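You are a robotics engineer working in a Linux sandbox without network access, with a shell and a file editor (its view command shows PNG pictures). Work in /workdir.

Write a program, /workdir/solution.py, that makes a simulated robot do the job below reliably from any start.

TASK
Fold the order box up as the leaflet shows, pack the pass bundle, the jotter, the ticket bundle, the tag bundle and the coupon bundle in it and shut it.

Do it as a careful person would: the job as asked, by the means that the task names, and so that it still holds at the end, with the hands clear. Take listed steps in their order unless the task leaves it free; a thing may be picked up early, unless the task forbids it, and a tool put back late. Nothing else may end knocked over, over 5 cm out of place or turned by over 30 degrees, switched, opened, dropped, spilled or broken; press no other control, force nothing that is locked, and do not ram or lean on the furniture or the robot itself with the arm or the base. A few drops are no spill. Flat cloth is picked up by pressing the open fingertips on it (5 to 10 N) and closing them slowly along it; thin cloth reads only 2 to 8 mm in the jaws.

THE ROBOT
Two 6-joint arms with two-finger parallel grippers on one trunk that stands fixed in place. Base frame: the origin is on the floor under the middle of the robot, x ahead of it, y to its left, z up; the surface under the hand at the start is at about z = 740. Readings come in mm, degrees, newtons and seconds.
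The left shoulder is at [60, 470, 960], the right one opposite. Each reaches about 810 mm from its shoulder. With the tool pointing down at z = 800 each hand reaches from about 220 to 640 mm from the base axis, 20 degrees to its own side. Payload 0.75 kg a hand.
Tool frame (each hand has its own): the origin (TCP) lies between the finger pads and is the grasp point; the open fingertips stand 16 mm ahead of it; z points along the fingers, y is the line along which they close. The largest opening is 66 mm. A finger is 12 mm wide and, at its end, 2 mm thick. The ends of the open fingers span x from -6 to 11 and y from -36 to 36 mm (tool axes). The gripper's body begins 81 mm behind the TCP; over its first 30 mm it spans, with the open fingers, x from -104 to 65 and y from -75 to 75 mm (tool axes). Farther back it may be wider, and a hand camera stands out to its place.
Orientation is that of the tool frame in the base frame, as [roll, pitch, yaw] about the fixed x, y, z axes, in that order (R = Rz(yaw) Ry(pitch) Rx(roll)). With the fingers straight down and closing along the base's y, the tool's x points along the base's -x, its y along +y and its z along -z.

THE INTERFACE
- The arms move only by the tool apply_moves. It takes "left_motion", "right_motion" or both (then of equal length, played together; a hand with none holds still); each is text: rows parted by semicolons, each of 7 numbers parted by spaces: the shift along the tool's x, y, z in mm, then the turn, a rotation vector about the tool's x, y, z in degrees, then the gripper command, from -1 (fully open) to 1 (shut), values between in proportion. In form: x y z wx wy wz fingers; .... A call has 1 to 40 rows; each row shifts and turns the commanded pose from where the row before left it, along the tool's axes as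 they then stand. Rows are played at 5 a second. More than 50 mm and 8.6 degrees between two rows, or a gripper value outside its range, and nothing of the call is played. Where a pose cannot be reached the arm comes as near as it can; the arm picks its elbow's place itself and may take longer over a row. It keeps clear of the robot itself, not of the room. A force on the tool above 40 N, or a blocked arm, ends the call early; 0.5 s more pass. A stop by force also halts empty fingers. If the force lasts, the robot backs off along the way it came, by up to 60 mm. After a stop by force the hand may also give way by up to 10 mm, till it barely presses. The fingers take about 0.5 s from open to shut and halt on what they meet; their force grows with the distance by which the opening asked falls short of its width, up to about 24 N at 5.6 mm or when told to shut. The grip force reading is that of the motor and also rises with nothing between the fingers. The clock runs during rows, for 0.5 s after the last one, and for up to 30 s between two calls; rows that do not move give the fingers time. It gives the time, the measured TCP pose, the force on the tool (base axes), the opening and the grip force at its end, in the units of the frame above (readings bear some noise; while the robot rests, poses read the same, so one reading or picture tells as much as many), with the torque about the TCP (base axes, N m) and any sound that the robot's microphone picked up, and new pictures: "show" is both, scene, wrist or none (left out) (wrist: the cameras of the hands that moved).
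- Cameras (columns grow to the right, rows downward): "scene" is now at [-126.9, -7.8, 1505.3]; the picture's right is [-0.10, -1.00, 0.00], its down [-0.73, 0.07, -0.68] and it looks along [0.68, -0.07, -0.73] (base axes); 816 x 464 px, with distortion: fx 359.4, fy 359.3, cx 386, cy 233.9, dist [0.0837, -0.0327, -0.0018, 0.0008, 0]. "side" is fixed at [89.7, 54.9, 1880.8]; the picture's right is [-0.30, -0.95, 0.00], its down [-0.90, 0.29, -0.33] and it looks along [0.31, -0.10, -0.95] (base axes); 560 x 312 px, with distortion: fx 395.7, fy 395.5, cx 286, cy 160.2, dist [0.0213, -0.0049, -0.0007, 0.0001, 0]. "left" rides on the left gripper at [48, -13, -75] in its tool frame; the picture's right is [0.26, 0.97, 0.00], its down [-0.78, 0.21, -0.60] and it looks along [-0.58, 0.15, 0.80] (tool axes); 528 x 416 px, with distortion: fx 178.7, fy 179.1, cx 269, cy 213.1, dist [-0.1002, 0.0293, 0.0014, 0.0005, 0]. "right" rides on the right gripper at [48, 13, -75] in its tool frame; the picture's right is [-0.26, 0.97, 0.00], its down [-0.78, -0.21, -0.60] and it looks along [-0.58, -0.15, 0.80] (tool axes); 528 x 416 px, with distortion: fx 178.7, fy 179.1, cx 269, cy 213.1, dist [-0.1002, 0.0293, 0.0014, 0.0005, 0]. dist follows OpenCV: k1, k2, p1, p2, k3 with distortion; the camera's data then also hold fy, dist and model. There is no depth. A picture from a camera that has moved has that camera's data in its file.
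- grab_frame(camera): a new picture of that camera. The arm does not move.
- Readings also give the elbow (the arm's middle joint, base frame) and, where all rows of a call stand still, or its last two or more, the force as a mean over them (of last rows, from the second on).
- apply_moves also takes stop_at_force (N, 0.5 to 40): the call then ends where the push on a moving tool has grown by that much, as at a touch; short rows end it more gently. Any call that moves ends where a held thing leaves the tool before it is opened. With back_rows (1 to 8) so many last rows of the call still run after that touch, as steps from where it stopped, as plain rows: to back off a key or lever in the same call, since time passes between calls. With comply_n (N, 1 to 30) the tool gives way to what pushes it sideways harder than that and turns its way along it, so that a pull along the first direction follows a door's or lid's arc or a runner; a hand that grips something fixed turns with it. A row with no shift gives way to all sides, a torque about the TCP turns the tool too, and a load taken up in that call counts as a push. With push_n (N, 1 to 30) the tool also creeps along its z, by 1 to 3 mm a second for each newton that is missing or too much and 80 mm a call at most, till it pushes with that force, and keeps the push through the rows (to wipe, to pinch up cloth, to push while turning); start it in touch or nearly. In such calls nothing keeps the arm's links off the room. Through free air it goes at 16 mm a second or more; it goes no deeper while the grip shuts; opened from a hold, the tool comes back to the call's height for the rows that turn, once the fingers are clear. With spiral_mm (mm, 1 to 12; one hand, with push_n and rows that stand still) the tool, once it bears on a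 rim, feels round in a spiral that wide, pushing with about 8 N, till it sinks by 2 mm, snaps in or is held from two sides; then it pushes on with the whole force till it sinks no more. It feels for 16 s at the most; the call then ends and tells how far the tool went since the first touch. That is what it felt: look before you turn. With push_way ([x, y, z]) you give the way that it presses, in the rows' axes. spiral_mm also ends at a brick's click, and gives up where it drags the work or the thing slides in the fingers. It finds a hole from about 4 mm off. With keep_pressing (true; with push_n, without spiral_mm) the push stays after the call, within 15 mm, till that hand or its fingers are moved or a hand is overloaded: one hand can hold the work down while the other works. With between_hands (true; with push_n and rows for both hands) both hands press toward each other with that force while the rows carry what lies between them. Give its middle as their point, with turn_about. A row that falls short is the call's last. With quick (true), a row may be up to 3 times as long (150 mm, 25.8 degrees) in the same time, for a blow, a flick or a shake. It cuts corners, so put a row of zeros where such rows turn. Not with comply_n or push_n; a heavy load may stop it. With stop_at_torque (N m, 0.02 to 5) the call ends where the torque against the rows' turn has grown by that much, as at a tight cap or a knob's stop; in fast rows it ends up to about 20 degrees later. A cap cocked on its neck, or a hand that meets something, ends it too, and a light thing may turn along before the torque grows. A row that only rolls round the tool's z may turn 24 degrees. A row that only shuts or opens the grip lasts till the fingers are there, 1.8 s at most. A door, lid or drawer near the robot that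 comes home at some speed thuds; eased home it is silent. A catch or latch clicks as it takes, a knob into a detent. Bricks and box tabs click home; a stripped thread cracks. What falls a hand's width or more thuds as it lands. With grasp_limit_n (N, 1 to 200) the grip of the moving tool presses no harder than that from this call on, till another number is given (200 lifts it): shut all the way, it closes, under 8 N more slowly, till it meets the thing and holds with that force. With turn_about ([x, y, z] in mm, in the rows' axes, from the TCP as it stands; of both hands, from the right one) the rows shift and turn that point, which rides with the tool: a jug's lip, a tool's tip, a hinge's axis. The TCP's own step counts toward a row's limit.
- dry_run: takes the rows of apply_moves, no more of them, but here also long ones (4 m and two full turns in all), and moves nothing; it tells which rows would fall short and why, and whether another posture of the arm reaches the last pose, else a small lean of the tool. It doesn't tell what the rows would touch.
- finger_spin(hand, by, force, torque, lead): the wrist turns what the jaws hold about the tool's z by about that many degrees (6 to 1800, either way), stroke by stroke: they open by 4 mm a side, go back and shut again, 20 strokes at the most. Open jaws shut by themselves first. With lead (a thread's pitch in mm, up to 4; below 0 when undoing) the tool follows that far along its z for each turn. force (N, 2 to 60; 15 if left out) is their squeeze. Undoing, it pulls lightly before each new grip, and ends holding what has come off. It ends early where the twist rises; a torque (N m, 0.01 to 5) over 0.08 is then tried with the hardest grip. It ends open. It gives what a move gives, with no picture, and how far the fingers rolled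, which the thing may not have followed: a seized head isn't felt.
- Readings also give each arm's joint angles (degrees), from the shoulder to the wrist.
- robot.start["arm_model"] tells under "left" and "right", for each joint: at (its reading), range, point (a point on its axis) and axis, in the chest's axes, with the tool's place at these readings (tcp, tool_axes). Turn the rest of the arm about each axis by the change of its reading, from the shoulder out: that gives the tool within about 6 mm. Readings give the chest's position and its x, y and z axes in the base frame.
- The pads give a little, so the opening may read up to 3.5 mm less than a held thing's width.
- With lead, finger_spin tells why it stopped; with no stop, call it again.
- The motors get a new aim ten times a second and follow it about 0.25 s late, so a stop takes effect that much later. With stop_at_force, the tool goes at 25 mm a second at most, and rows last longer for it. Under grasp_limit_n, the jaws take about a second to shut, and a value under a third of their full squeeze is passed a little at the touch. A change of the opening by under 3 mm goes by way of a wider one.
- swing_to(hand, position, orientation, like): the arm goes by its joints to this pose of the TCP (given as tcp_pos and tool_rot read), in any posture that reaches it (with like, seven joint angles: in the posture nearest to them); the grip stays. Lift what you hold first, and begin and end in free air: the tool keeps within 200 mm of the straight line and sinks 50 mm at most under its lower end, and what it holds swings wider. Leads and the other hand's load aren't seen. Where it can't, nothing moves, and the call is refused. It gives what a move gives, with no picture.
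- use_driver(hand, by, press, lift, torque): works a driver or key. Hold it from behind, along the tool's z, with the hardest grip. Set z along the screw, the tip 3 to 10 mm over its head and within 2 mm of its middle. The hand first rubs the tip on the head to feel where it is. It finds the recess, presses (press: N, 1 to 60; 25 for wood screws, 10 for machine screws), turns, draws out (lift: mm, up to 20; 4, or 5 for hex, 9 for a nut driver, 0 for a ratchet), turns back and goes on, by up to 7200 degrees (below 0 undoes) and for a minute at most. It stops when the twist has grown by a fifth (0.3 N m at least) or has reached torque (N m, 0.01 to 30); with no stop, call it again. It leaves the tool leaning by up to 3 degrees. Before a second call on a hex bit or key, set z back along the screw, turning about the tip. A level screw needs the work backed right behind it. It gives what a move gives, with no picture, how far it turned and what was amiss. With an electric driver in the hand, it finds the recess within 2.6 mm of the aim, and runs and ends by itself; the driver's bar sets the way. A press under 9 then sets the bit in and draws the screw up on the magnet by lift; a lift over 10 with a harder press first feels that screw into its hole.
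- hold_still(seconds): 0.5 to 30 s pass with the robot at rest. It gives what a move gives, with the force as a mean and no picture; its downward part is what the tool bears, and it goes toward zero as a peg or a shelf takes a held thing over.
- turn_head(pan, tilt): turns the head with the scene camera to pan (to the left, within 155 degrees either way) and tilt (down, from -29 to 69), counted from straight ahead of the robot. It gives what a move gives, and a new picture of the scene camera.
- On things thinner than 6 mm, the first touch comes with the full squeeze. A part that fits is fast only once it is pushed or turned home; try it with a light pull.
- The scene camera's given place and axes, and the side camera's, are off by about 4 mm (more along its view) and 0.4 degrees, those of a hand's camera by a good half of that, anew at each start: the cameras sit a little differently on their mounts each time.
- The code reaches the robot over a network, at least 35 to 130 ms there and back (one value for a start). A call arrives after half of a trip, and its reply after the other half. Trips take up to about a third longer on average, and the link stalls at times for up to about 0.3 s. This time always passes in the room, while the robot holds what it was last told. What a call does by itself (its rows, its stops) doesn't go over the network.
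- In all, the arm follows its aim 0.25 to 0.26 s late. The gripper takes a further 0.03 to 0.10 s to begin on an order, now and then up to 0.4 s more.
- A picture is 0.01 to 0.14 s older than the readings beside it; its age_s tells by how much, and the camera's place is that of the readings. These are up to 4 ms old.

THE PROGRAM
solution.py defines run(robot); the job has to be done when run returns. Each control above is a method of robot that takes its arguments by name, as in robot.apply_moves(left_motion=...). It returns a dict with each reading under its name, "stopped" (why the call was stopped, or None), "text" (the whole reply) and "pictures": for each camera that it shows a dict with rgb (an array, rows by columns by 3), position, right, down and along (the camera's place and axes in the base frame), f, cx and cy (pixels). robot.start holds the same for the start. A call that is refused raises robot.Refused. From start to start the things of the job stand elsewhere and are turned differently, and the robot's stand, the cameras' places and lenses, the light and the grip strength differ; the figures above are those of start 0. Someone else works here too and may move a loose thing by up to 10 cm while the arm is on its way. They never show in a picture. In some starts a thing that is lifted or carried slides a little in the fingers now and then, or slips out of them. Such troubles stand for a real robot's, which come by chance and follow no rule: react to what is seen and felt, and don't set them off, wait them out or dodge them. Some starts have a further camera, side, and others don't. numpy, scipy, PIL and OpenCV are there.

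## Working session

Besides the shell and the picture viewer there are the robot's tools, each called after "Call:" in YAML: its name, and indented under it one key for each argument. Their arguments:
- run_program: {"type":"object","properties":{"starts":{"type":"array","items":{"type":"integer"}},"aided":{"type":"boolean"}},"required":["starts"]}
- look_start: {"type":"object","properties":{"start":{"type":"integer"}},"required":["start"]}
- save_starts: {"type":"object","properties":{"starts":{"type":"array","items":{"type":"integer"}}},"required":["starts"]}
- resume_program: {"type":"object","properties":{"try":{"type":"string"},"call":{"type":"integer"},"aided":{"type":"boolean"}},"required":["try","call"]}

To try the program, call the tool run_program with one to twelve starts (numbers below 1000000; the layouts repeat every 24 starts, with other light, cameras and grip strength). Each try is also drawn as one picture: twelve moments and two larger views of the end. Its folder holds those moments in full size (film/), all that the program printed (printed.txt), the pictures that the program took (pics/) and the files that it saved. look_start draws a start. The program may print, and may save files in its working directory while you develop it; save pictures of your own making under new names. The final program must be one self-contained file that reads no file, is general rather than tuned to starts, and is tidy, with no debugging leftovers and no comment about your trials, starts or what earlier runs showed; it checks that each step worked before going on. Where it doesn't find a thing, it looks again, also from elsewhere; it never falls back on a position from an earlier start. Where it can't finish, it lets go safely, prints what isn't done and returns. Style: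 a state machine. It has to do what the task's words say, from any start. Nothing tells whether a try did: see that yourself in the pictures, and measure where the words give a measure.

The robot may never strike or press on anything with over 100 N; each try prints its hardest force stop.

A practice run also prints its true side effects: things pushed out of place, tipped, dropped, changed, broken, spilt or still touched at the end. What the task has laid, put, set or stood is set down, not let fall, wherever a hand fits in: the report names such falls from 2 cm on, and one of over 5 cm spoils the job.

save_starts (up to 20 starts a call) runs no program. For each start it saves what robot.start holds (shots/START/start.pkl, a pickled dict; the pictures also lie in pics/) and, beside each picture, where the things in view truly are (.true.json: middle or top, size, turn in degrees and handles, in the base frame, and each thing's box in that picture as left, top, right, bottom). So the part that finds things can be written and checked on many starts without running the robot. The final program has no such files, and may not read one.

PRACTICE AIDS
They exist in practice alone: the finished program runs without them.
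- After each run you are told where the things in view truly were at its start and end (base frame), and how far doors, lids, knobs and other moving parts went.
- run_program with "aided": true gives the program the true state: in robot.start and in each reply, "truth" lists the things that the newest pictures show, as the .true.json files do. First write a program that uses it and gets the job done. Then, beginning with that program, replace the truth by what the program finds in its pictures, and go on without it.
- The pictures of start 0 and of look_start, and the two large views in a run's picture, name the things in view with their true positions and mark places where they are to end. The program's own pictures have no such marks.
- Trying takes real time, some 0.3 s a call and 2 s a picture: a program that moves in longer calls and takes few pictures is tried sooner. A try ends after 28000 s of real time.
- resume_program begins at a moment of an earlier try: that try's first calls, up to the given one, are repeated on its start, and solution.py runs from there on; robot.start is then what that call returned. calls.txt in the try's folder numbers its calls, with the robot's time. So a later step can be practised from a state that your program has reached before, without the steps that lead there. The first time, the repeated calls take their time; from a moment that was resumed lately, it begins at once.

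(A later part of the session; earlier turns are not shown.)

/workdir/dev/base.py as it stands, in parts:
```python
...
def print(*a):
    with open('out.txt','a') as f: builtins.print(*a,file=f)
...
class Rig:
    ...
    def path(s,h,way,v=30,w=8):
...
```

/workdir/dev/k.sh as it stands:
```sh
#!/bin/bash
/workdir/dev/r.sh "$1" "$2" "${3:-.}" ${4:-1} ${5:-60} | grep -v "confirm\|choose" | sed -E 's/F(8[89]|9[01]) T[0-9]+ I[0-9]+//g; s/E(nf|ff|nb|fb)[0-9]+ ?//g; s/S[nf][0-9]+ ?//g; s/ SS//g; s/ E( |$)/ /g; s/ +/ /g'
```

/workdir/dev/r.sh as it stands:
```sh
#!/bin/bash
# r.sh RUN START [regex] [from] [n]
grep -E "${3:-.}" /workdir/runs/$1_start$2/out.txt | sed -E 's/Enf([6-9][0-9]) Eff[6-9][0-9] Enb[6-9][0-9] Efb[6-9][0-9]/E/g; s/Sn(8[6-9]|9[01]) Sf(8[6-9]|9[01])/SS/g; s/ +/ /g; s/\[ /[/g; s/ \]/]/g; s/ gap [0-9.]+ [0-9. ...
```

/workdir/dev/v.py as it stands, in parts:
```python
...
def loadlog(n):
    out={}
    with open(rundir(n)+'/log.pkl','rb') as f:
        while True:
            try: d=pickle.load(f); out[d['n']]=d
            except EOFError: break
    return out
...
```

Call:
run_program:
  starts: [82,83,84,85,86,87]
  aided: true

```text
start 82: the program ran to its end; ended at 1101 s after 567 calls; force stops 0; side effects: none; picture: runs/083_start82/film.png
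truly, at the start (base frame, mm): order box middle [430.0, 64.0, 741.0], turned 155.0 degrees; pass bundle middle [372.0, 379.0, 748.0], turned 158.0 degrees; order box inside top [429.0, 62.0, 743.0], turned 155.0 degrees; jotter middle [592.0, 468.0, 748.0], turned -93.0 degrees; ticket bundle middle [301.0, -394.0, 748.0], turned -92.0 degrees; tag bundle middle [416.0, -356.0, 748.0], turned 109.0 degrees; coupon bundle middle [579.0, -182.0, 748.0], turned 176.0 degrees; order box lid middle [334.0, -145.0, 741.0], turned to 0.0 degrees (shut 90.0, open 0.0); order box back wall middle [381.0, -43.0, 741.0], turned to -0.0 degrees (shut 90.0, open 0.0); order box right lid wing middle [231.0, -101.0, 741.0], turned to 0.0 degrees (shut 90.0, open 0.0); order box left lid wing middle [435.0, -195.0, 741.0], turned to 0.0 degrees (shut 90.0, open 0.0); order box right back ear middle [270.0, 8.0, 741.0], turned to 0.0 degrees (shut 90.0, open 0.0); order box lid flap middle [289.0, -242.0, 741.0], turned to 0.0 degrees (shut 90.0, open 0.0); order box left back ear middle [492.0, -94.0, 741.0], turned to 0.0 degrees (shut 90.0, open 0.0); order box right side middle [319.0, 115.0, 741.0], turned to 0.0 degrees (shut 90.0, open 0.0); order box right front ear middle [368.0, 221.0, 741.0], turned to -0.0 degrees (shut 90.0, open 0.0)
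truly, at the end (base frame, mm): order box middle [416.0, 12.0, 741.0], turned -174.0 degrees; pass bundle middle [451.0, 34.0, 751.0], turned 95.0 degrees; order box inside top [416.0, 10.0, 743.0], turned -174.0 degrees; jotter middle [453.0, 33.0, 767.0], turned 95.0 degrees; ticket bundle middle [372.0, 25.0, 751.0], turned 97.0 degrees; tag bundle middle [372.0, 25.0, 767.0], turned 96.0 degrees; coupon bundle middle [422.0, -47.0, 751.0], turned -173.0 degrees; order box wall top middle [406.0, 100.0, 792.0], turned to 94.8 degrees (shut 90.0, open 0.0); order box front wall middle [406.0, 103.0, 767.0], turned to 89.5 degrees (shut 90.0, open 0.0); order box right front ear middle [339.0, 93.0, 767.0], turned to 89.6 degrees (shut 90.0, open 0.0); order box inner wall middle [407.0, 96.0, 767.0], turned to 84.3 degrees (shut 90.0, open 0.0); order box right back ear middle [357.0, -83.0, 767.0], turned to 89.5 degrees (shut 90.0, open 0.0); order box lid flap middle [407.0, 92.0, 765.0], turned to 85.2 degrees (shut 90.0, open 0.0); order box left front ear middle [473.0, 107.0, 767.0], turned to 89.6 degrees (shut 90.0, open 0.0); order box back wall middle [425.0, -80.0, 767.0], turned to 87.6 degrees (shut 90.0, open 0.0)
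truly, parts that move: order box lid turns from 90 (shut) to 0 (open) degrees: 0 at the start, -0.1 to 94.5 on the way, 94.5 at the end; order box back wall turns from 90 (shut) to 0 (open) degrees: -0 at the start, -0.1 to 90.5 on the way, 87.6 at the end; order box right lid wing turns from 90 (shut) to 0 (open) degrees: 0 at the start, 0 to 152.8 on the way, 90.5 at the end; order box left lid wing turns from 90 (shut) to 0 (open) degrees: 0 at the start, 0 to 149.7 on the way, 88.3 at the end; order box right back ear turns from 90 (shut) to 0 (open) degrees: 0 at the start, -41.8 to 139.3 on the way, 89.5 at the end; order box lid flap turns from 90 (shut) to 0 (open) degrees: 0 at the start, -36.2 to 99.3 on the way, 85.2 at the end; order box left back ear turns from 90 (shut) to 0 (open) degrees: 0 at the start, -35.5 to 146.9 on the way, 85.6 at the end; order box right side turns from 90 (shut) to 0 (open) degrees: 0 at the start, 0 to 149.8 on the way, 89.8 at the end

start 83: the program ran to its end; ended at 1049 s after 557 calls; force stops 0; side effects: none; picture: runs/083_start83/film.png
truly, at the start (base frame, mm): order box middle [415.0, 85.0, 741.0], turned 150.0 degrees; pass bundle middle [356.0, 373.0, 748.0], turned -15.0 degrees; order box inside top [414.0, 84.0, 743.0], turned 150.0 degrees; jotter middle [650.0, 256.0, 748.0], turned -171.0 degrees; ticket bundle middle [308.0, -334.0, 748.0], turned -156.0 degrees; tag bundle middle [460.0, -380.0, 748.0], turned 5.0 degrees; coupon bundle middle [571.0, -178.0, 748.0], turned -86.0 degrees; order box left lid wing middle [394.0, -172.0, 741.0], turned to 0.0 degrees (shut 90.0, open 0.0); order box lid middle [299.0, -113.0, 741.0], turned to 0.0 degrees (shut 90.0,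 open 0.0); order box left back ear middle [461.0, -77.0, 741.0], turned to 0.0 degrees (shut 90.0, open 0.0); order box lid flap middle [245.0, -206.0, 741.0], turned to 0.0 degrees (shut 90.0, open 0.0); order box right side middle [309.0, 147.0, 741.0], turned to 0.0 degrees (shut 90.0, open 0.0); order box back wall middle [355.0, -16.0, 741.0], turned to -0.0 degrees (shut 90.0, open 0.0); order box right back ear middle [250.0, 46.0, 741.0], turned to 0.0 degrees (shut 90.0, open 0.0); order box right front ear middle [369.0, 248.0, 741.0], turned to -0.0 degrees (shut 90.0, open 0.0); order box front wall middle [474.0, 186.0, 741.0], turned to -0.0 degrees (shut 90.0, open 0.0)
truly, at the end (base frame, mm): order box middle [408.0, 9.0, 741.0], turned -174.0 degrees; pass bundle middle [444.0, 30.0, 751.0], turned -84.0 degrees; order box inside top [408.0, 7.0, 743.0], turned -174.0 degrees; jotter middle [445.0, 30.0, 767.0], turned -86.0 degrees; ticket bundle middle [362.0, 23.0, 751.0], turned 97.0 degrees; tag bundle middle [365.0, 27.0, 767.0], turned -82.0 degrees; coupon bundle middle [410.0, -49.0, 751.0], turned -176.0 degrees; order box wall top middle [399.0, 97.0, 792.0], turned to 94.2 degrees (shut 90.0, open 0.0); order box front wall middle [399.0, 100.0, 767.0], turned to 89.5 degrees (shut 90.0, open 0.0); order box right front ear middle [332.0, 90.0, 767.0], turned to 89.6 degrees (shut 90.0, open 0.0); order box inner wall middle [400.0, 93.0, 767.0], turned to 85.0 degrees (shut 90.0, open 0.0); order box right back ear middle [349.0, -86.0, 767.0], turned to 89.5 degrees (shut 90.0, open 0.0); order box lid flap middle [400.0, 89.0, 765.0], turned to 85.1 degrees (shut 90.0, open 0.0); order box left front ear middle [466.0, 103.0,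 767.0], turned to 89.6 degrees (shut 90.0, open 0.0); order box back wall middle [417.0, -83.0, 767.0], turned to 87.6 degrees (shut 90.0, open 0.0)
truly, parts that move: order box left lid wing turns from 90 (shut) to 0 (open) degrees: 0 at the start, 0 to 152.3 on the way, 89.6 at the end; order box lid turns from 90 (shut) to 0 (open) degrees: 0 at the start, -0.1 to 94.5 on the way, 94.5 at the end; order box left back ear turns from 90 (shut) to 0 (open) degrees: 0 at the start, -37 to 145.5 on the way, 85 at the end; order box lid flap turns from 90 (shut) to 0 (open) degrees: 0 at the start, -36 to 100.1 on the way, 85.1 at the end; order box right side turns from 90 (shut) to 0 (open) degrees: 0 at the start, 0 to 153.7 on the way, 89.7 at the end; order box back wall turns from 90 (shut) to 0 (open) degrees: -0 at the start, -0.1 to 90.5 on the way, 87.6 at the end; order box right back ear turns from 90 (shut) to 0 (open) degrees: 0 at the start, -53.7 to 137.8 on the way, 89.5 at the end; order box right front ear turns from 90 (shut) to 0 (open) degrees: -0 at the start, -53.8 to 147.9 on the way, 89.6 at the end

start 84: the program ran to its end; ended at 1177 s after 599 calls; force stops 0; side effects: none; picture: runs/083_start84/film.png
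truly, at the start (base frame, mm): order box middle [379.0, 168.0, 741.0], turned 154.0 degrees; pass bundle middle [282.0, 460.0, 748.0], turned 99.0 degrees; order box inside top [378.0, 166.0, 743.0], turned 154.0 degrees; jotter middle [580.0, 442.0, 748.0], turned 8.0 degrees; ticket bundle middle [511.0, -430.0, 748.0], turned -154.0 degrees; tag bundle middle [340.0, -268.0, 748.0], turned 53.0 degrees; coupon bundle middle [364.0, -401.0, 748.0], turned -44.0 degrees; order box front wall middle [430.0, 274.0, 741.0], turned to -0.0 degrees (shut 90.0, open 0.0); order box wall top middle [442.0, 300.0, 741.0], turned to -0.0 degrees (shut 90.0, open 0.0); order box inner wall middle [455.0, 325.0, 741.0], turned to -0.0 degrees (shut 90.0, open 0.0); order box left front ear middle [540.0, 221.0, 741.0], turned to -0.0 degrees (shut 90.0, open 0.0); order box left side middle [489.0, 115.0, 741.0], turned to 0.0 degrees (shut 90.0, open 0.0); order box right front ear middle [320.0, 327.0, 741.0], turned to -0.0 degrees (shut 90.0, open 0.0); order box right side middle [269.0, 221.0, 741.0], turned to 0.0 degrees (shut 90.0, open 0.0); order box back wall middle [328.0, 62.0, 741.0], turned to -0.0 degrees (shut 90.0, open 0.0); order box left lid wing middle [379.0, -90.0, 741.0], turned to 0.0 degrees (shut 90.0, open 0.0)
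truly, at the end (base frame, mm): order box middle [412.0, 10.0, 741.0], turned -174.0 degrees; pass bundle middle [449.0, 34.0, 751.0], turned -85.0 degrees; order box inside top [412.0, 8.0, 743.0], turned -174.0 degrees; jotter middle [446.0, 35.0, 767.0], turned -84.0 degrees; ticket bundle middle [372.0, 26.0, 751.0], turned 98.0 degrees; tag bundle middle [365.0, 33.0, 767.0], turned -83.0 degrees; coupon bundle middle [413.0, -52.0, 751.0], turned -174.0 degrees; order box wall top middle [403.0, 98.0, 793.0], turned to 81.0 degrees (shut 90.0, open 0.0); order box front wall middle [402.0, 101.0, 767.0], turned to 89.6 degrees (shut 90.0, open 0.0); order box right front ear middle [336.0, 90.0, 767.0], turned to 89.6 degrees (shut 90.0, open 0.0); order box inner wall middle [403.0, 94.0, 768.0], turned to 99.4 degrees (shut 90.0, open 0.0); order box right back ear middle [354.0, -86.0, 767.0], turned to 89.5 degrees (shut 90.0, open 0.0); order box lid flap middle [403.0, 90.0, 766.0], turned to 84.5 degrees (shut 90.0, open 0.0); order box left front ear middle [470.0, 105.0, 767.0], turned to 89.6 degrees (shut 90.0, open 0.0); order box back wall middle [422.0, -82.0, 767.0], turned to 87.8 degrees (shut 90.0, open 0.0)
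truly, parts that move: order box front wall turns from 90 (shut) to 0 (open) degrees: -0 at the start, -0.2 to 90.6 on the way, 89.6 at the end; order box wall top turns from 90 (shut) to 0 (open) degrees: -0 at the start, -0 to 89.5 on the way, 81 at the end; order box inner wall turns from 90 (shut) to 0 (open) degrees: -0 at the start, -0.1 to 124.6 on the way, 99.4 at the end; order box left front ear turns from 90 (shut) to 0 (open) degrees: -0 at the start, -24 to 143.5 on the way, 89.6 at the end; order box left side turns from 90 (shut) to 0 (open) degrees: 0 at the start, 0 to 144.9 on the way, 89 at the end; order box right front ear turns from 90 (shut) to 0 (open) degrees: -0 at the start, -48.7 to 145 on the way, 89.6 at the end; order box right side turns from 90 (shut) to 0 (open) degrees: 0 at the start, 0 to 153.7 on the way, 89.5 at the end; order box back wall turns from 90 (shut) to 0 (open) degrees: -0 at the start, -0.4 to 90.5 on the way, 87.8 at the end

start 85: the program ran to its end; ended at 1069 s after 548 calls; force stops 0; side effects: none; picture: runs/083_start85/film.png
truly, at the start (base frame, mm): order box middle [396.0, 129.0, 741.0], turned -156.0 degrees; pass bundle middle [279.0, 387.0, 748.0], turned 17.0 degrees; order box inside top [396.0, 128.0, 743.0], turned -156.0 degrees; jotter middle [457.0, 434.0, 748.0], turned -136.0 degrees; ticket bundle middle [476.0, -329.0, 748.0], turned 22.0 degrees; tag bundle middle [335.0, -487.0, 748.0], turned -35.0 degrees; coupon bundle middle [631.0, -306.0, 748.0], turned 104.0 degrees; order box front wall middle [348.0, 236.0, 741.0], turned to -0.0 degrees (shut 90.0, open 0.0); order box wall top middle [336.0, 263.0, 741.0], turned to -0.0 degrees (shut 90.0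, open 0.0); order box inner wall middle [325.0, 289.0, 741.0], turned to 0.0 degrees (shut 90.0, open 0.0); order box left front ear middle [459.0, 286.0, 741.0], turned to -0.0 degrees (shut 90.0, open 0.0); order box right front ear middle [236.0, 187.0, 741.0], turned to -0.0 degrees (shut 90.0, open 0.0); order box left side middle [507.0, 179.0, 741.0], turned to 0.0 degrees (shut 90.0, open 0.0); order box right side middle [284.0, 80.0, 741.0], turned to 0.0 degrees (shut 90.0, open 0.0); order box right back ear middle [332.0, -27.0, 741.0], turned to 0.0 degrees (shut 90.0, open 0.0); order box back wall middle [443.0, 22.0, 741.0], turned to -0.0 degrees (shut 90.0, open 0.0)
truly, at the end (base frame, mm): order box middle [414.0, 11.0, 741.0], turned -173.0 degrees; pass bundle middle [450.0, 33.0, 751.0], turned -82.0 degrees; order box inside top [414.0, 9.0, 743.0], turned -173.0 degrees; jotter middle [451.0, 36.0, 767.0], turned 98.0 degrees; ticket bundle middle [368.0, 26.0, 751.0], turned -83.0 degrees; tag bundle middle [366.0, 28.0, 767.0], turned -81.0 degrees; coupon bundle middle [418.0, -47.0, 751.0], turned 8.0 degrees; order box wall top middle [403.0, 98.0, 793.0], turned to 86.6 degrees (shut 90.0, open 0.0); order box front wall middle [403.0, 102.0, 767.0], turned to 89.5 degrees (shut 90.0, open 0.0); order box right front ear middle [336.0, 90.0, 767.0], turned to 89.6 degrees (shut 90.0, open 0.0); order box inner wall middle [403.0, 95.0, 768.0], turned to 92.8 degrees (shut 90.0, open 0.0); order box lid flap middle [404.0, 90.0, 766.0], turned to 85.2 degrees (shut 90.0, open 0.0); order box right back ear middle [356.0, -85.0, 767.0], turned to 89.6 degrees (shut 90.0, open 0.0); order box left front ear middle [470.0, 106.0, 767.0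], turned to 89.6 degrees (shut 90.0, open 0.0); order box back wall middle [425.0, -81.0, 767.0], turned to 87.7 degrees (shut 90.0, open 0.0)
truly, parts that move: order box front wall turns from 90 (shut) to 0 (open) degrees: -0 at the start, -0.2 to 90.6 on the way, 89.5 at the end; order box wall top turns from 90 (shut) to 0 (open) degrees: -0 at the start, -0 to 92.1 on the way, 86.6 at the end; order box inner wall turns from 90 (shut) to 0 (open) degrees: 0 at the start, 0 to 123.9 on the way, 92.8 at the end; order box left front ear turns from 90 (shut) to 0 (open) degrees: -0 at the start, -55.2 to 144.6 on the way, 89.6 at the end; order box right front ear turns from 90 (shut) to 0 (open) degrees: -0 at the start, -39.5 to 144.6 on the way, 89.6 at the end; order box left side turns from 90 (shut) to 0 (open) degrees: 0 at the start, 0 to 154 on the way, 89.2 at the end; order box right side turns from 90 (shut) to 0 (open) degrees: 0 at the start, 0 to 149.4 on the way, 89.5 at the end; order box right back ear turns from 90 (shut) to 0 (open) degrees: 0 at the start, -39.5 to 141.1 on the way, 89.6 at the end

start 86: the program ran to its end; ended at 1001 s after 525 calls; force stops 0; side effects: none; picture: runs/083_start86/film.png
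truly, at the start (base frame, mm): order box middle [349.0, 162.0, 741.0], turned -174.0 degrees; pass bundle middle [260.0, 430.0, 748.0], turned 115.0 degrees; order box inside top [349.0, 160.0, 743.0], turned -174.0 degrees; jotter middle [567.0, 387.0, 748.0], turned 113.0 degrees; ticket bundle middle [351.0, -279.0, 748.0], turned 145.0 degrees; tag bundle middle [445.0, -409.0, 748.0], turned 76.0 degrees; coupon bundle middle [625.0, -249.0, 748.0], turned 112.0 degrees; order box left side middle [471.0, 175.0, 741.0], turned to 0.0 degrees (shut 90.0, open 0.0); order box front wall middle [336.0, 278.0, 741.0], turned to -0.0 degrees (shut 90.0, open 0.0); order box wall top middle [333.0, 307.0, 741.0], turned to -0.0 degrees (shut 90.0, open 0.0); order box lid middle [374.0, -66.0, 741.0], turned to 0.0 degrees (shut 90.0, open 0.0); order box right lid wing middle [263.0, -82.0, 741.0], turned to 0.0 degrees (shut 90.0, open 0.0); order box left front ear middle [458.0, 292.0, 741.0], turned to -0.0 degrees (shut 90.0, open 0.0); order box back wall middle [362.0, 45.0, 741.0], turned to -0.0 degrees (shut 90.0, open 0.0); order box lid flap middle [386.0, -173.0, 741.0], turned to 0.0 degrees (shut 90.0, open 0.0); order box right side middle [228.0, 148.0, 741.0], turned to 0.0 degrees (shut 90.0, open 0.0)
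truly, at the end (base frame, mm): order box middle [407.0, 6.0, 741.0], turned -174.0 degrees; pass bundle middle [443.0, 26.0, 751.0], turned 95.0 degrees; order box inside top [407.0, 5.0, 743.0], turned -174.0 degrees; jotter middle [445.0, 28.0, 767.0], turned -85.0 degrees; ticket bundle middle [362.0, 20.0, 751.0], turned 95.0 degrees; coupon bundle middle [409.0, -54.0, 751.0], turned 5.0 degrees; order box wall top middle [398.0, 94.0, 793.0], turned to 87.9 degrees (shut 90.0, open 0.0); order box front wall middle [398.0, 98.0, 767.0], turned to 89.4 degrees (shut 90.0, open 0.0); order box right front ear middle [331.0, 88.0, 767.0], turned to 89.6 degrees (shut 90.0, open 0.0); order box inner wall middle [399.0, 91.0, 768.0], turned to 91.4 degrees (shut 90.0, open 0.0); order box right back ear middle [348.0, -88.0, 767.0], turned to 89.4 degrees (shut 90.0, open 0.0); order box lid flap middle [399.0, 86.0, 765.0], turned to 85.3 degrees (shut 90.0, open 0.0); order box left front ear middle [465.0, 101.0, 767.0], turned to 89.6 degrees (shut 90.0, open 0.0); order box back wall middle [416.0, -86.0, 767.0], turned to 87.7 degrees (shut 90.0, open 0.0)
truly, parts that move: order box left side turns from 90 (shut) to 0 (open) degrees: 0 at the start, 0 to 150.1 on the way, 89.2 at the end; order box front wall turns from 90 (shut) to 0 (open) degrees: -0 at the start, -0.2 to 90.6 on the way, 89.4 at the end; order box wall top turns from 90 (shut) to 0 (open) degrees: -0 at the start, -0 to 92.7 on the way, 87.9 at the end; order box lid turns from 90 (shut) to 0 (open) degrees: 0 at the start, -0.1 to 94.4 on the way, 94.4 at the end; order box right lid wing turns from 90 (shut) to 0 (open) degrees: 0 at the start, 0 to 150 on the way, 88 at the end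; order box left front ear turns from 90 (shut) to 0 (open) degrees: -0 at the start, -41.6 to 144.7 on the way, 89.6 at the end; order box back wall turns from 90 (shut) to 0 (open) degrees: -0 at the start, -0.5 to 90.5 on the way, 87.7 at the end; order box lid flap turns from 90 (shut) to 0 (open) degrees: 0 at the start, -35.8 to 100 on the way, 85.3 at the end

start 87: the program ran to its end; ended at 1127 s after 621 calls; force stops 0; side effects: none; picture: runs/083_start87/film.png
truly, at the start (base frame, mm): order box middle [465.0, 72.0, 741.0], turned -175.0 degrees; pass bundle middle [376.0, 459.0, 748.0], turned 115.0 degrees; order box inside top [465.0, 70.0, 743.0], turned -175.0 degrees; jotter middle [515.0, 382.0, 748.0], turned -151.0 degrees; ticket bundle middle [559.0, -406.0, 748.0], turned -77.0 degrees; tag bundle middle [312.0, -468.0, 748.0], turned 70.0 degrees; coupon bundle middle [345.0, -328.0, 748.0], turned 119.0 degrees; order box right side middle [343.0, 60.0, 741.0], turned to 0.0 degrees (shut 90.0, open 0.0); order box right front ear middle [332.0, 177.0, 741.0], turned to -0.0 degrees (shut 90.0, open 0.0); order box right lid wing middle [375.0, -170.0, 741.0], turned to 0.0 degrees (shut 90.0, open 0.0); order box front wall middle [454.0, 189.0, 741.0], turned to -0.0 degrees (shut 90.0, open 0.0); order box wall top middle [451.0, 217.0, 741.0], turned to -0.0 degrees (shut 90.0, open 0.0); order box right back ear middle [354.0, -56.0, 741.0], turned to 0.0 degrees (shut 90.0, open 0.0); order box inner wall middle [448.0, 246.0, 741.0], turned to -0.0 degrees (shut 90.0, open 0.0); order box lid middle [486.0, -156.0, 741.0], turned to 0.0 degrees (shut 90.0, open 0.0); order box back wall middle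 [476.0, -45.0, 741.0], turned to -0.0 degrees (shut 90.0, open 0.0)
truly, at the end (base frame, mm): order box middle [412.0, 12.0, 741.0], turned -174.0 degrees; pass bundle middle [452.0, 36.0, 751.0], turned -84.0 degrees; order box inside top [412.0, 10.0, 743.0], turned -174.0 degrees; jotter middle [449.0, 37.0, 767.0], turned 99.0 degrees; ticket bundle middle [366.0, 27.0, 751.0], turned -83.0 degrees; tag bundle middle [367.0, 26.0, 767.0], turned 96.0 degrees; coupon bundle middle [414.0, -48.0, 751.0], turned 8.0 degrees; order box wall top middle [402.0, 100.0, 792.0], turned to 94.9 degrees (shut 90.0, open 0.0); order box front wall middle [402.0, 103.0, 767.0], turned to 89.5 degrees (shut 90.0, open 0.0); order box right front ear middle [336.0, 93.0, 767.0], turned to 89.6 degrees (shut 90.0, open 0.0); order box inner wall middle [403.0, 96.0, 767.0], turned to 84.3 degrees (shut 90.0, open 0.0); order box lid flap middle [403.0, 92.0, 765.0], turned to 85.2 degrees (shut 90.0, open 0.0); order box left front ear middle [469.0, 107.0, 767.0], turned to 89.6 degrees (shut 90.0, open 0.0); order box right back ear middle [354.0, -83.0, 767.0], turned to 89.5 degrees (shut 90.0, open 0.0); order box back wall middle [422.0, -80.0, 767.0], turned to 87.7 degrees (shut 90.0, open 0.0)
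truly, parts that move: order box right side turns from 90 (shut) to 0 (open) degrees: 0 at the start, 0 to 158.8 on the way, 89.8 at the end; order box right front ear turns from 90 (shut) to 0 (open) degrees: -0 at the start, -64.4 to 147.7 on the way, 89.6 at the end; order box right lid wing turns from 90 (shut) to 0 (open) degrees: 0 at the start, 0 to 152.9 on the way, 90.5 at the end; order box front wall turns from 90 (shut) to 0 (open) degrees: -0 at the start, -0.2 to 90.6 on the way, 89.5 at the end; order box wall top turns from 90 (shut) to 0 (open) degrees: -0 at the start, -0 to 119.7 on the way, 94.9 at the end; order box right back ear turns from 90 (shut) to 0 (open) degrees: 0 at the start, -66.9 to 137 on the way, 89.5 at the end; order box inner wall turns from 90 (shut) to 0 (open) degrees: -0 at the start, -0 to 108.6 on the way, 84.3 at the end; order box lid turns from 90 (shut) to 0 (open) degrees: 0 at the start, -0.2 to 94.5 on the way, 94.5 at the end
```

```bash
cd /workdir; for s in 82 83 84 85 86 87; do echo "== $s"; dev/k.sh 083 $s "TROUBLE|GIVE|MARK (lock|raise the back|turn in the|shut)|rim turned|PROBE (home|entered)" 1 30 | sed -E 's/== MARK //; s/\([0-9 .-]+\) //g' | cut -c1-130; done
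```

```text
== 82
lock the front wall call 289 t 535.5 || 
raise the back wall call 343 t 645.7 B39 L8 P13 || B90 L20 P16 
 PROBE rim turned to 155 353 || B56 L12 P-36 Wn152 
 PROBE rim turned to 170 371 || B58 L4 P-28 Wn153 
 PROBE rim turned to 155 389 || B54 L11 P-34 Wn152 
turn in the near wing call 397 t 770.9 B35 L9 P-14 Wn92 || B54 L11 P-14 Wn92 
 PROBE rim turned to 155 407 || B46 L6 P-36 Wf150 
turn in the far wing call 415 t 814.0 B35 L9 P-15 Wn92 Wf89 || B38 L5 P-16 Wn92 Wf150 
 PROBE rim turned to 97 425 || B35 L9 P97 
turn in the lid's flap call 433 t 853.2 B32 L12 P54 Wn92 Wf89 || B35 L9 P55 Wn92 
 PROBE entered 558 || B86 L81 P98 Wn91 
 PROBE home 561 || B89 L93 P87 Wn90 
shut the lid call 566 t 1095.9 B86 L92 P86 Wn92 Wf89 || B88 L94 P85 Wn90 
== 83
lock the front wall call 315 t 581.5 || 
raise the back wall call 369 t 688.3 B38 L9 P11 || B90 L18 P15 
 PROBE rim turned to 155 379 || B55 L12 P-31 Wn150 
turn in the near wing call 387 t 731.3 B36 L9 P-10 Wn91 || B55 L12 P-11 Wn88 
 PROBE rim turned to 155 397 || B46 L9 P-35 Wf152 
turn in the far wing call 405 t 774.2 B31 L11 P-11 Wn91 Wf90 || B46 L9 P-12 Wn88 Wf152 
 PROBE rim turned to 97 415 || B32 L10 P97 
turn in the lid's flap call 423 t 812.3 B29 L13 P54 Wn91 Wf90 || B32 L10 P56 Wn88 
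 PROBE entered 548 || B86 L82 P94 Wn88 
 PROBE home 551 || B88 L94 P85 Wn88 
shut the lid call 556 t 1044.5 B86 L92 P86 Wn91 Wf90 || B88 L94 P85 Wn88 
== 84
lock the front wall call 293 t 559.7 || 
raise the back wall call 356 t 681.6 B38 L8 P13 || B90 L15 P16 
 PROBE rim turned to 155 366 || B57 L8 P-27 Wn146 
 PROBE rim turned to 170 384 || B58 P-24 Wn151 
 PROBE rim turned to 170 402 || B55 L4 P-26 Wn153 
turn in the near wing call 410 t 808.3 B32 L8 Wn90 || B56 L4 Wn91 
 PROBE rim turned to 155 439 || B54 L5 P-34 Wf149 
turn in the far wing call 447 t 878.8 B34 L8 P-12 Wn90 Wf88 || B38 L4 P-13 Wn91 Wf149 
 PROBE rim turned to 97 457 || B33 L9 P96 
turn in the lid's flap call 465 t 918.4 B30 L12 P53 Wn90 Wf88 || B34 L9 P55 Wn91 
 PROBE entered 590 || B87 L83 P95 Wn91 
 PROBE home 593 || B89 L93 P86 Wn91 
shut the lid call 598 t 1171.3 B86 L92 P87 Wn90 Wf88 || B88 L94 P84 Wn91 
== 85
lock the front wall call 281 t 519.9 || 
raise the back wall call 334 t 627.4 B38 L5 P13 || B90 L12 P17 
 PROBE rim turned to 155 344 || B58 L7 P-36 Wn150 
 PROBE rim turned to 155 362 || B46 L6 P-38 Wn152 
turn in the near wing call 370 t 709.6 B36 L4 P-16 Wn90 || B38 L2 P-17 Wn91 
 PROBE rim turned to 155 380 || B46 L4 P-35 Wf151 
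turn in the far wing call 388 t 752.0 B34 L8 P-16 Wn90 Wf89 || B36 L5 P-17 Wn91 Wf151 
 PROBE rim turned to 97 398 || B36 L6 P97 
turn in the lid's flap call 406 t 790.2 B33 L9 P54 Wn90 Wf89 || B36 L6 P55 Wn91 
 PROBE entered 539 || B86 L82 P95 Wn90 
 PROBE home 542 || B89 L93 P86 Wn90 
shut the lid call 547 t 1064.2 B86 L92 P87 Wn90 Wf89 || B89 L94 P85 Wn90 
== 86
lock the front wall call 276 t 507.0 || 
raise the back wall call 329 t 613.3 B38 L8 P13 || B90 L18 P17 
 PROBE rim turned to 155 339 || B57 L9 P-34 Wn150 
turn in the near wing call 347 t 656.0 B37 L6 P-5 Wn93 || B57 L9 P-5 Wn88 
 PROBE rim turned to 155 357 || B48 L5 P-36 Wf150 
turn in the far wing call 365 t 698.0 B35 L8 P-14 Wn93 Wf89 || B48 L5 P-14 Wn88 Wf150 
 PROBE rim turned to 97 375 || B34 L9 P97 
turn in the lid's flap call 383 t 736.7 B32 L11 P53 Wn93 Wf89 || B34 L9 P55 Wn88 
 PROBE entered 516 || B87 L83 P94 Wn88 
 PROBE home 519 || B90 L92 P88 Wn88 
shut the lid call 524 t 995.5 B86 L92 P86 Wn93 Wf89 || B88 L94 P85 Wn88 
== 87
lock the front wall call 318 t 555.2 || 
raise the back wall call 381 t 672.5 B37 L12 P13 || B90 L19 P17 
 PROBE rim turned to 155 391 || B53 L18 P-38 Wn152 
 PROBE rim turned to 170 409 || B56 L6 P-28 Wn153 
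turn in the near wing call 417 t 754.4 B33 L12 P3 Wn86 || B56 L6 Wn91 
 PROBE rim turned to 155 446 || B51 L14 P-25 Wf149 
turn in the far wing call 454 t 822.0 B33 L12 P2 Wn86 Wf87 || B51 L14 Wn91 Wf149 
 PROBE rim turned to 97 464 || B30 L15 P96 
turn in the lid's flap call 472 t 859.5 B30 L16 P54 Wn86 Wf87 || B30 L15 P55 Wn91 
 TROUBLE 556 work the fingers did not close on the coupon bundle
 PROBE entered 612 || B86 L81 P98 Wn91 
 PROBE home 615 || B88 L94 P85 Wn90 
shut the lid call 620 t 1121.8 B88 L91 P86 Wn86 Wf87 || B88 L94 P85 Wn90 
```

```bash
cd /workdir && for s in 82 84 85 87; do echo "== $s"; dev/k.sh 083 $s . 1 999 | awk '/MARK raise the back/,/MARK turn in the near/' | grep "fit\|card" | sed -E 's/\([0-9 .-]+\) //g' | cut -c1-150; done; dev/k.sh 083 86 "tag bundle" 1 20 | tail -4; python3 - <<'EOF'
import sys; sys.path.insert(0,'dev')
from v import *
L=loadlog('83:86')
for n in sorted(L)[-45:]:
    t=L[n].get('truth')
    if t and L[n]['cams']:
        th={x['name']:x for x in (t['things'] if isinstance(t,dict) else t)}
        if 'tag bundle' in th: print(n,th['tag bundle']['centre'],th['order box']['centre'] if 'order box' in th else '')
EOF
python3 dev/m.py runs/083_start82 359s 360l 361r crop=330,90,620,320
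```

```text
== 82
 card the lid's rim 1.9 33.1 [-1.3 0.6 0.8]
 card the lid's rim 1.9 33.3 [-0. 0.5 -0.2]
 fit [95.7 95.7 95.2 87. 86.8] [716, 726, 718, 473, 471] B37 L9 P-15 Wn75 || B56 L12 P-16 Wn89 
 card the lid's rim 1.9 33.1 [0.2 0.7 1.8]
 card the lid's rim 4.6 33.2 [3.3 1.8 -0.7]
 fit [95. 95.1 95. 86.8 87.] [691, 699, 697, 464, 469] B36 L9 Wn72 || B59 L4 P2 Wn91 
 card the lid's rim 1.9 33.5 [0.6 0.8 1.5]
 card the lid's rim 1.9 32.6 [0.6 0.4 -0.6]
 fit [93.5 93.4 93.3 84.7 84.6] [654, 658, 656, 418, 416] B35 L9 P-14 Wn92 || B54 L11 P-14 Wn92 
== 84
 card the lid's rim 2.1 20.1 [1.2 -0.4 0.1]
 card the lid's rim 3.2 20.3 [1.6 0.9 -0.7]
 fit [95.7 95.7 89.2 92.7 87.2] [686, 693, 499, 593, 460] B38 L6 P-5 Wn77 || B56 L8 P-6 Wn86 
 card the lid's rim 2.1 19.5 [0.2 2.6 0.3]
 card the lid's rim 5.3 20.1 [4.5 2.4 -2.1]
 fit [96. 96.1 93.1 88.1 87.9] [688, 696, 639, 474, 470] B35 L8 Wn75 || B58 P-2 Wn91 
 card the lid's rim 2.1 19.4 [-0.2 -0.2 -0.5]
 card the lid's rim 5.1 19.8 [2.6 3. -0.4]
 fit [96.3 96.2 96.4 87.8 87.7] [692, 697, 701, 467, 465] B32 L8 Wn90 || B56 L4 Wn91 
== 85
 card the lid's rim 1.9 27.7 [-0.5 1.2 -0.2]
 card the lid's rim 2.1 28.6 [2. -0.2 -2.]
 fit [95.4 95.6 95.5 92.2 86.2] [681, 689, 687, 595, 439] B37 L5 P-13 Wn73 || B58 L7 P-14 Wn88 
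 card the lid's rim 1.9 27.4 [0.8 -0.6 0.3]
 card the lid's rim 2.1 28.1 [-0.1 -0.6 -0.1]
 fit [95.5 95.5 86.9 86.2 86.1] [641, 641, 421, 410, 408] B36 L4 P-16 Wn90 || B38 L2 P-17 Wn91 
== 87
 card the lid's rim 1.9 33.0 [-1.8 2.2 -0.8]
 card the lid's rim 1.9 32.4 [1.8 2.3 -2.4]
 fit [94.8 95. 94.9 88. 87.7] [676, 687, 686, 485, 479] B34 L11 P-13 Wn74 || B54 L18 P-17 Wn89 
 card the lid's rim 1.9 32.9 [0.5 0.5 0.1]
 card the lid's rim 4.8 32.7 [4.2 2.2 -1.9]
 fit [94.5 94.5 94.6 87.1 86.5] [664, 666, 672, 461, 446] B33 L12 P3 Wn86 || B56 L6 Wn91 
 see tag bundle right [446. -431. 6.] 0.88 rival 0.26 [0.88, 0.07] off [12.5 3.7] 0 z0 tilt 0
 see tag bundle right [338.6 -181.9 -1.6] 0.69 rival 0.21 [0.69, 0.01] off [14.5 1.6] 0 z32 tilt 0
 see tag bundle right [323.9 -42.9 -5.6] 0.69 rival 0.05 [0.1, 0.69] off [5.5 3.7] 0 z19 tilt 0
== MARK pack the tag bundle call 462 t 871.8 (356 -2 84.4) B32 L11 P53 Wn93 Wf89 || (350 -5 84) B36 L7 P55 Wn88 Wf88 
485 [318.0, -46.0, 767.0] [350.0, -5.0, 741.0]
488 [318.0, -46.0, 767.0] [350.0, -5.0, 741.0]
491 [317.0, -46.0, 767.0] [350.0, -4.0, 741.0]
493 [360.0, 30.0, 767.0] [407.0, 7.0, 741.0]
496 [360.0, 30.0, 767.0] [407.0, 7.0, 741.0]
500 [360.0, 30.0, 767.0] [407.0, 7.0, 741.0]
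502 [360.0, 30.0, 767.0] [407.0, 7.0, 741.0]
503 [360.0, 30.0, 767.0] [407.0, 7.0, 741.0]
504 [360.0, 30.0, 767.0] [407.0, 7.0, 741.0]
506 [360.0, 30.0, 767.0] [407.0, 7.0, 741.0]
511 [360.0, 30.0, 767.0] [407.0, 7.0, 741.0]
514 [360.0, 30.0, 767.0] [407.0, 6.0, 741.0]
516 [360.0, 30.0, 767.0] [407.0, 6.0, 741.0]
519 [360.0, 30.0, 767.0] [407.0, 6.0, 741.0]
522 [360.0, 30.0, 767.0] [407.0, 6.0, 741.0]
523 [360.0, 30.0, 767.0] [407.0, 6.0, 741.0]
```

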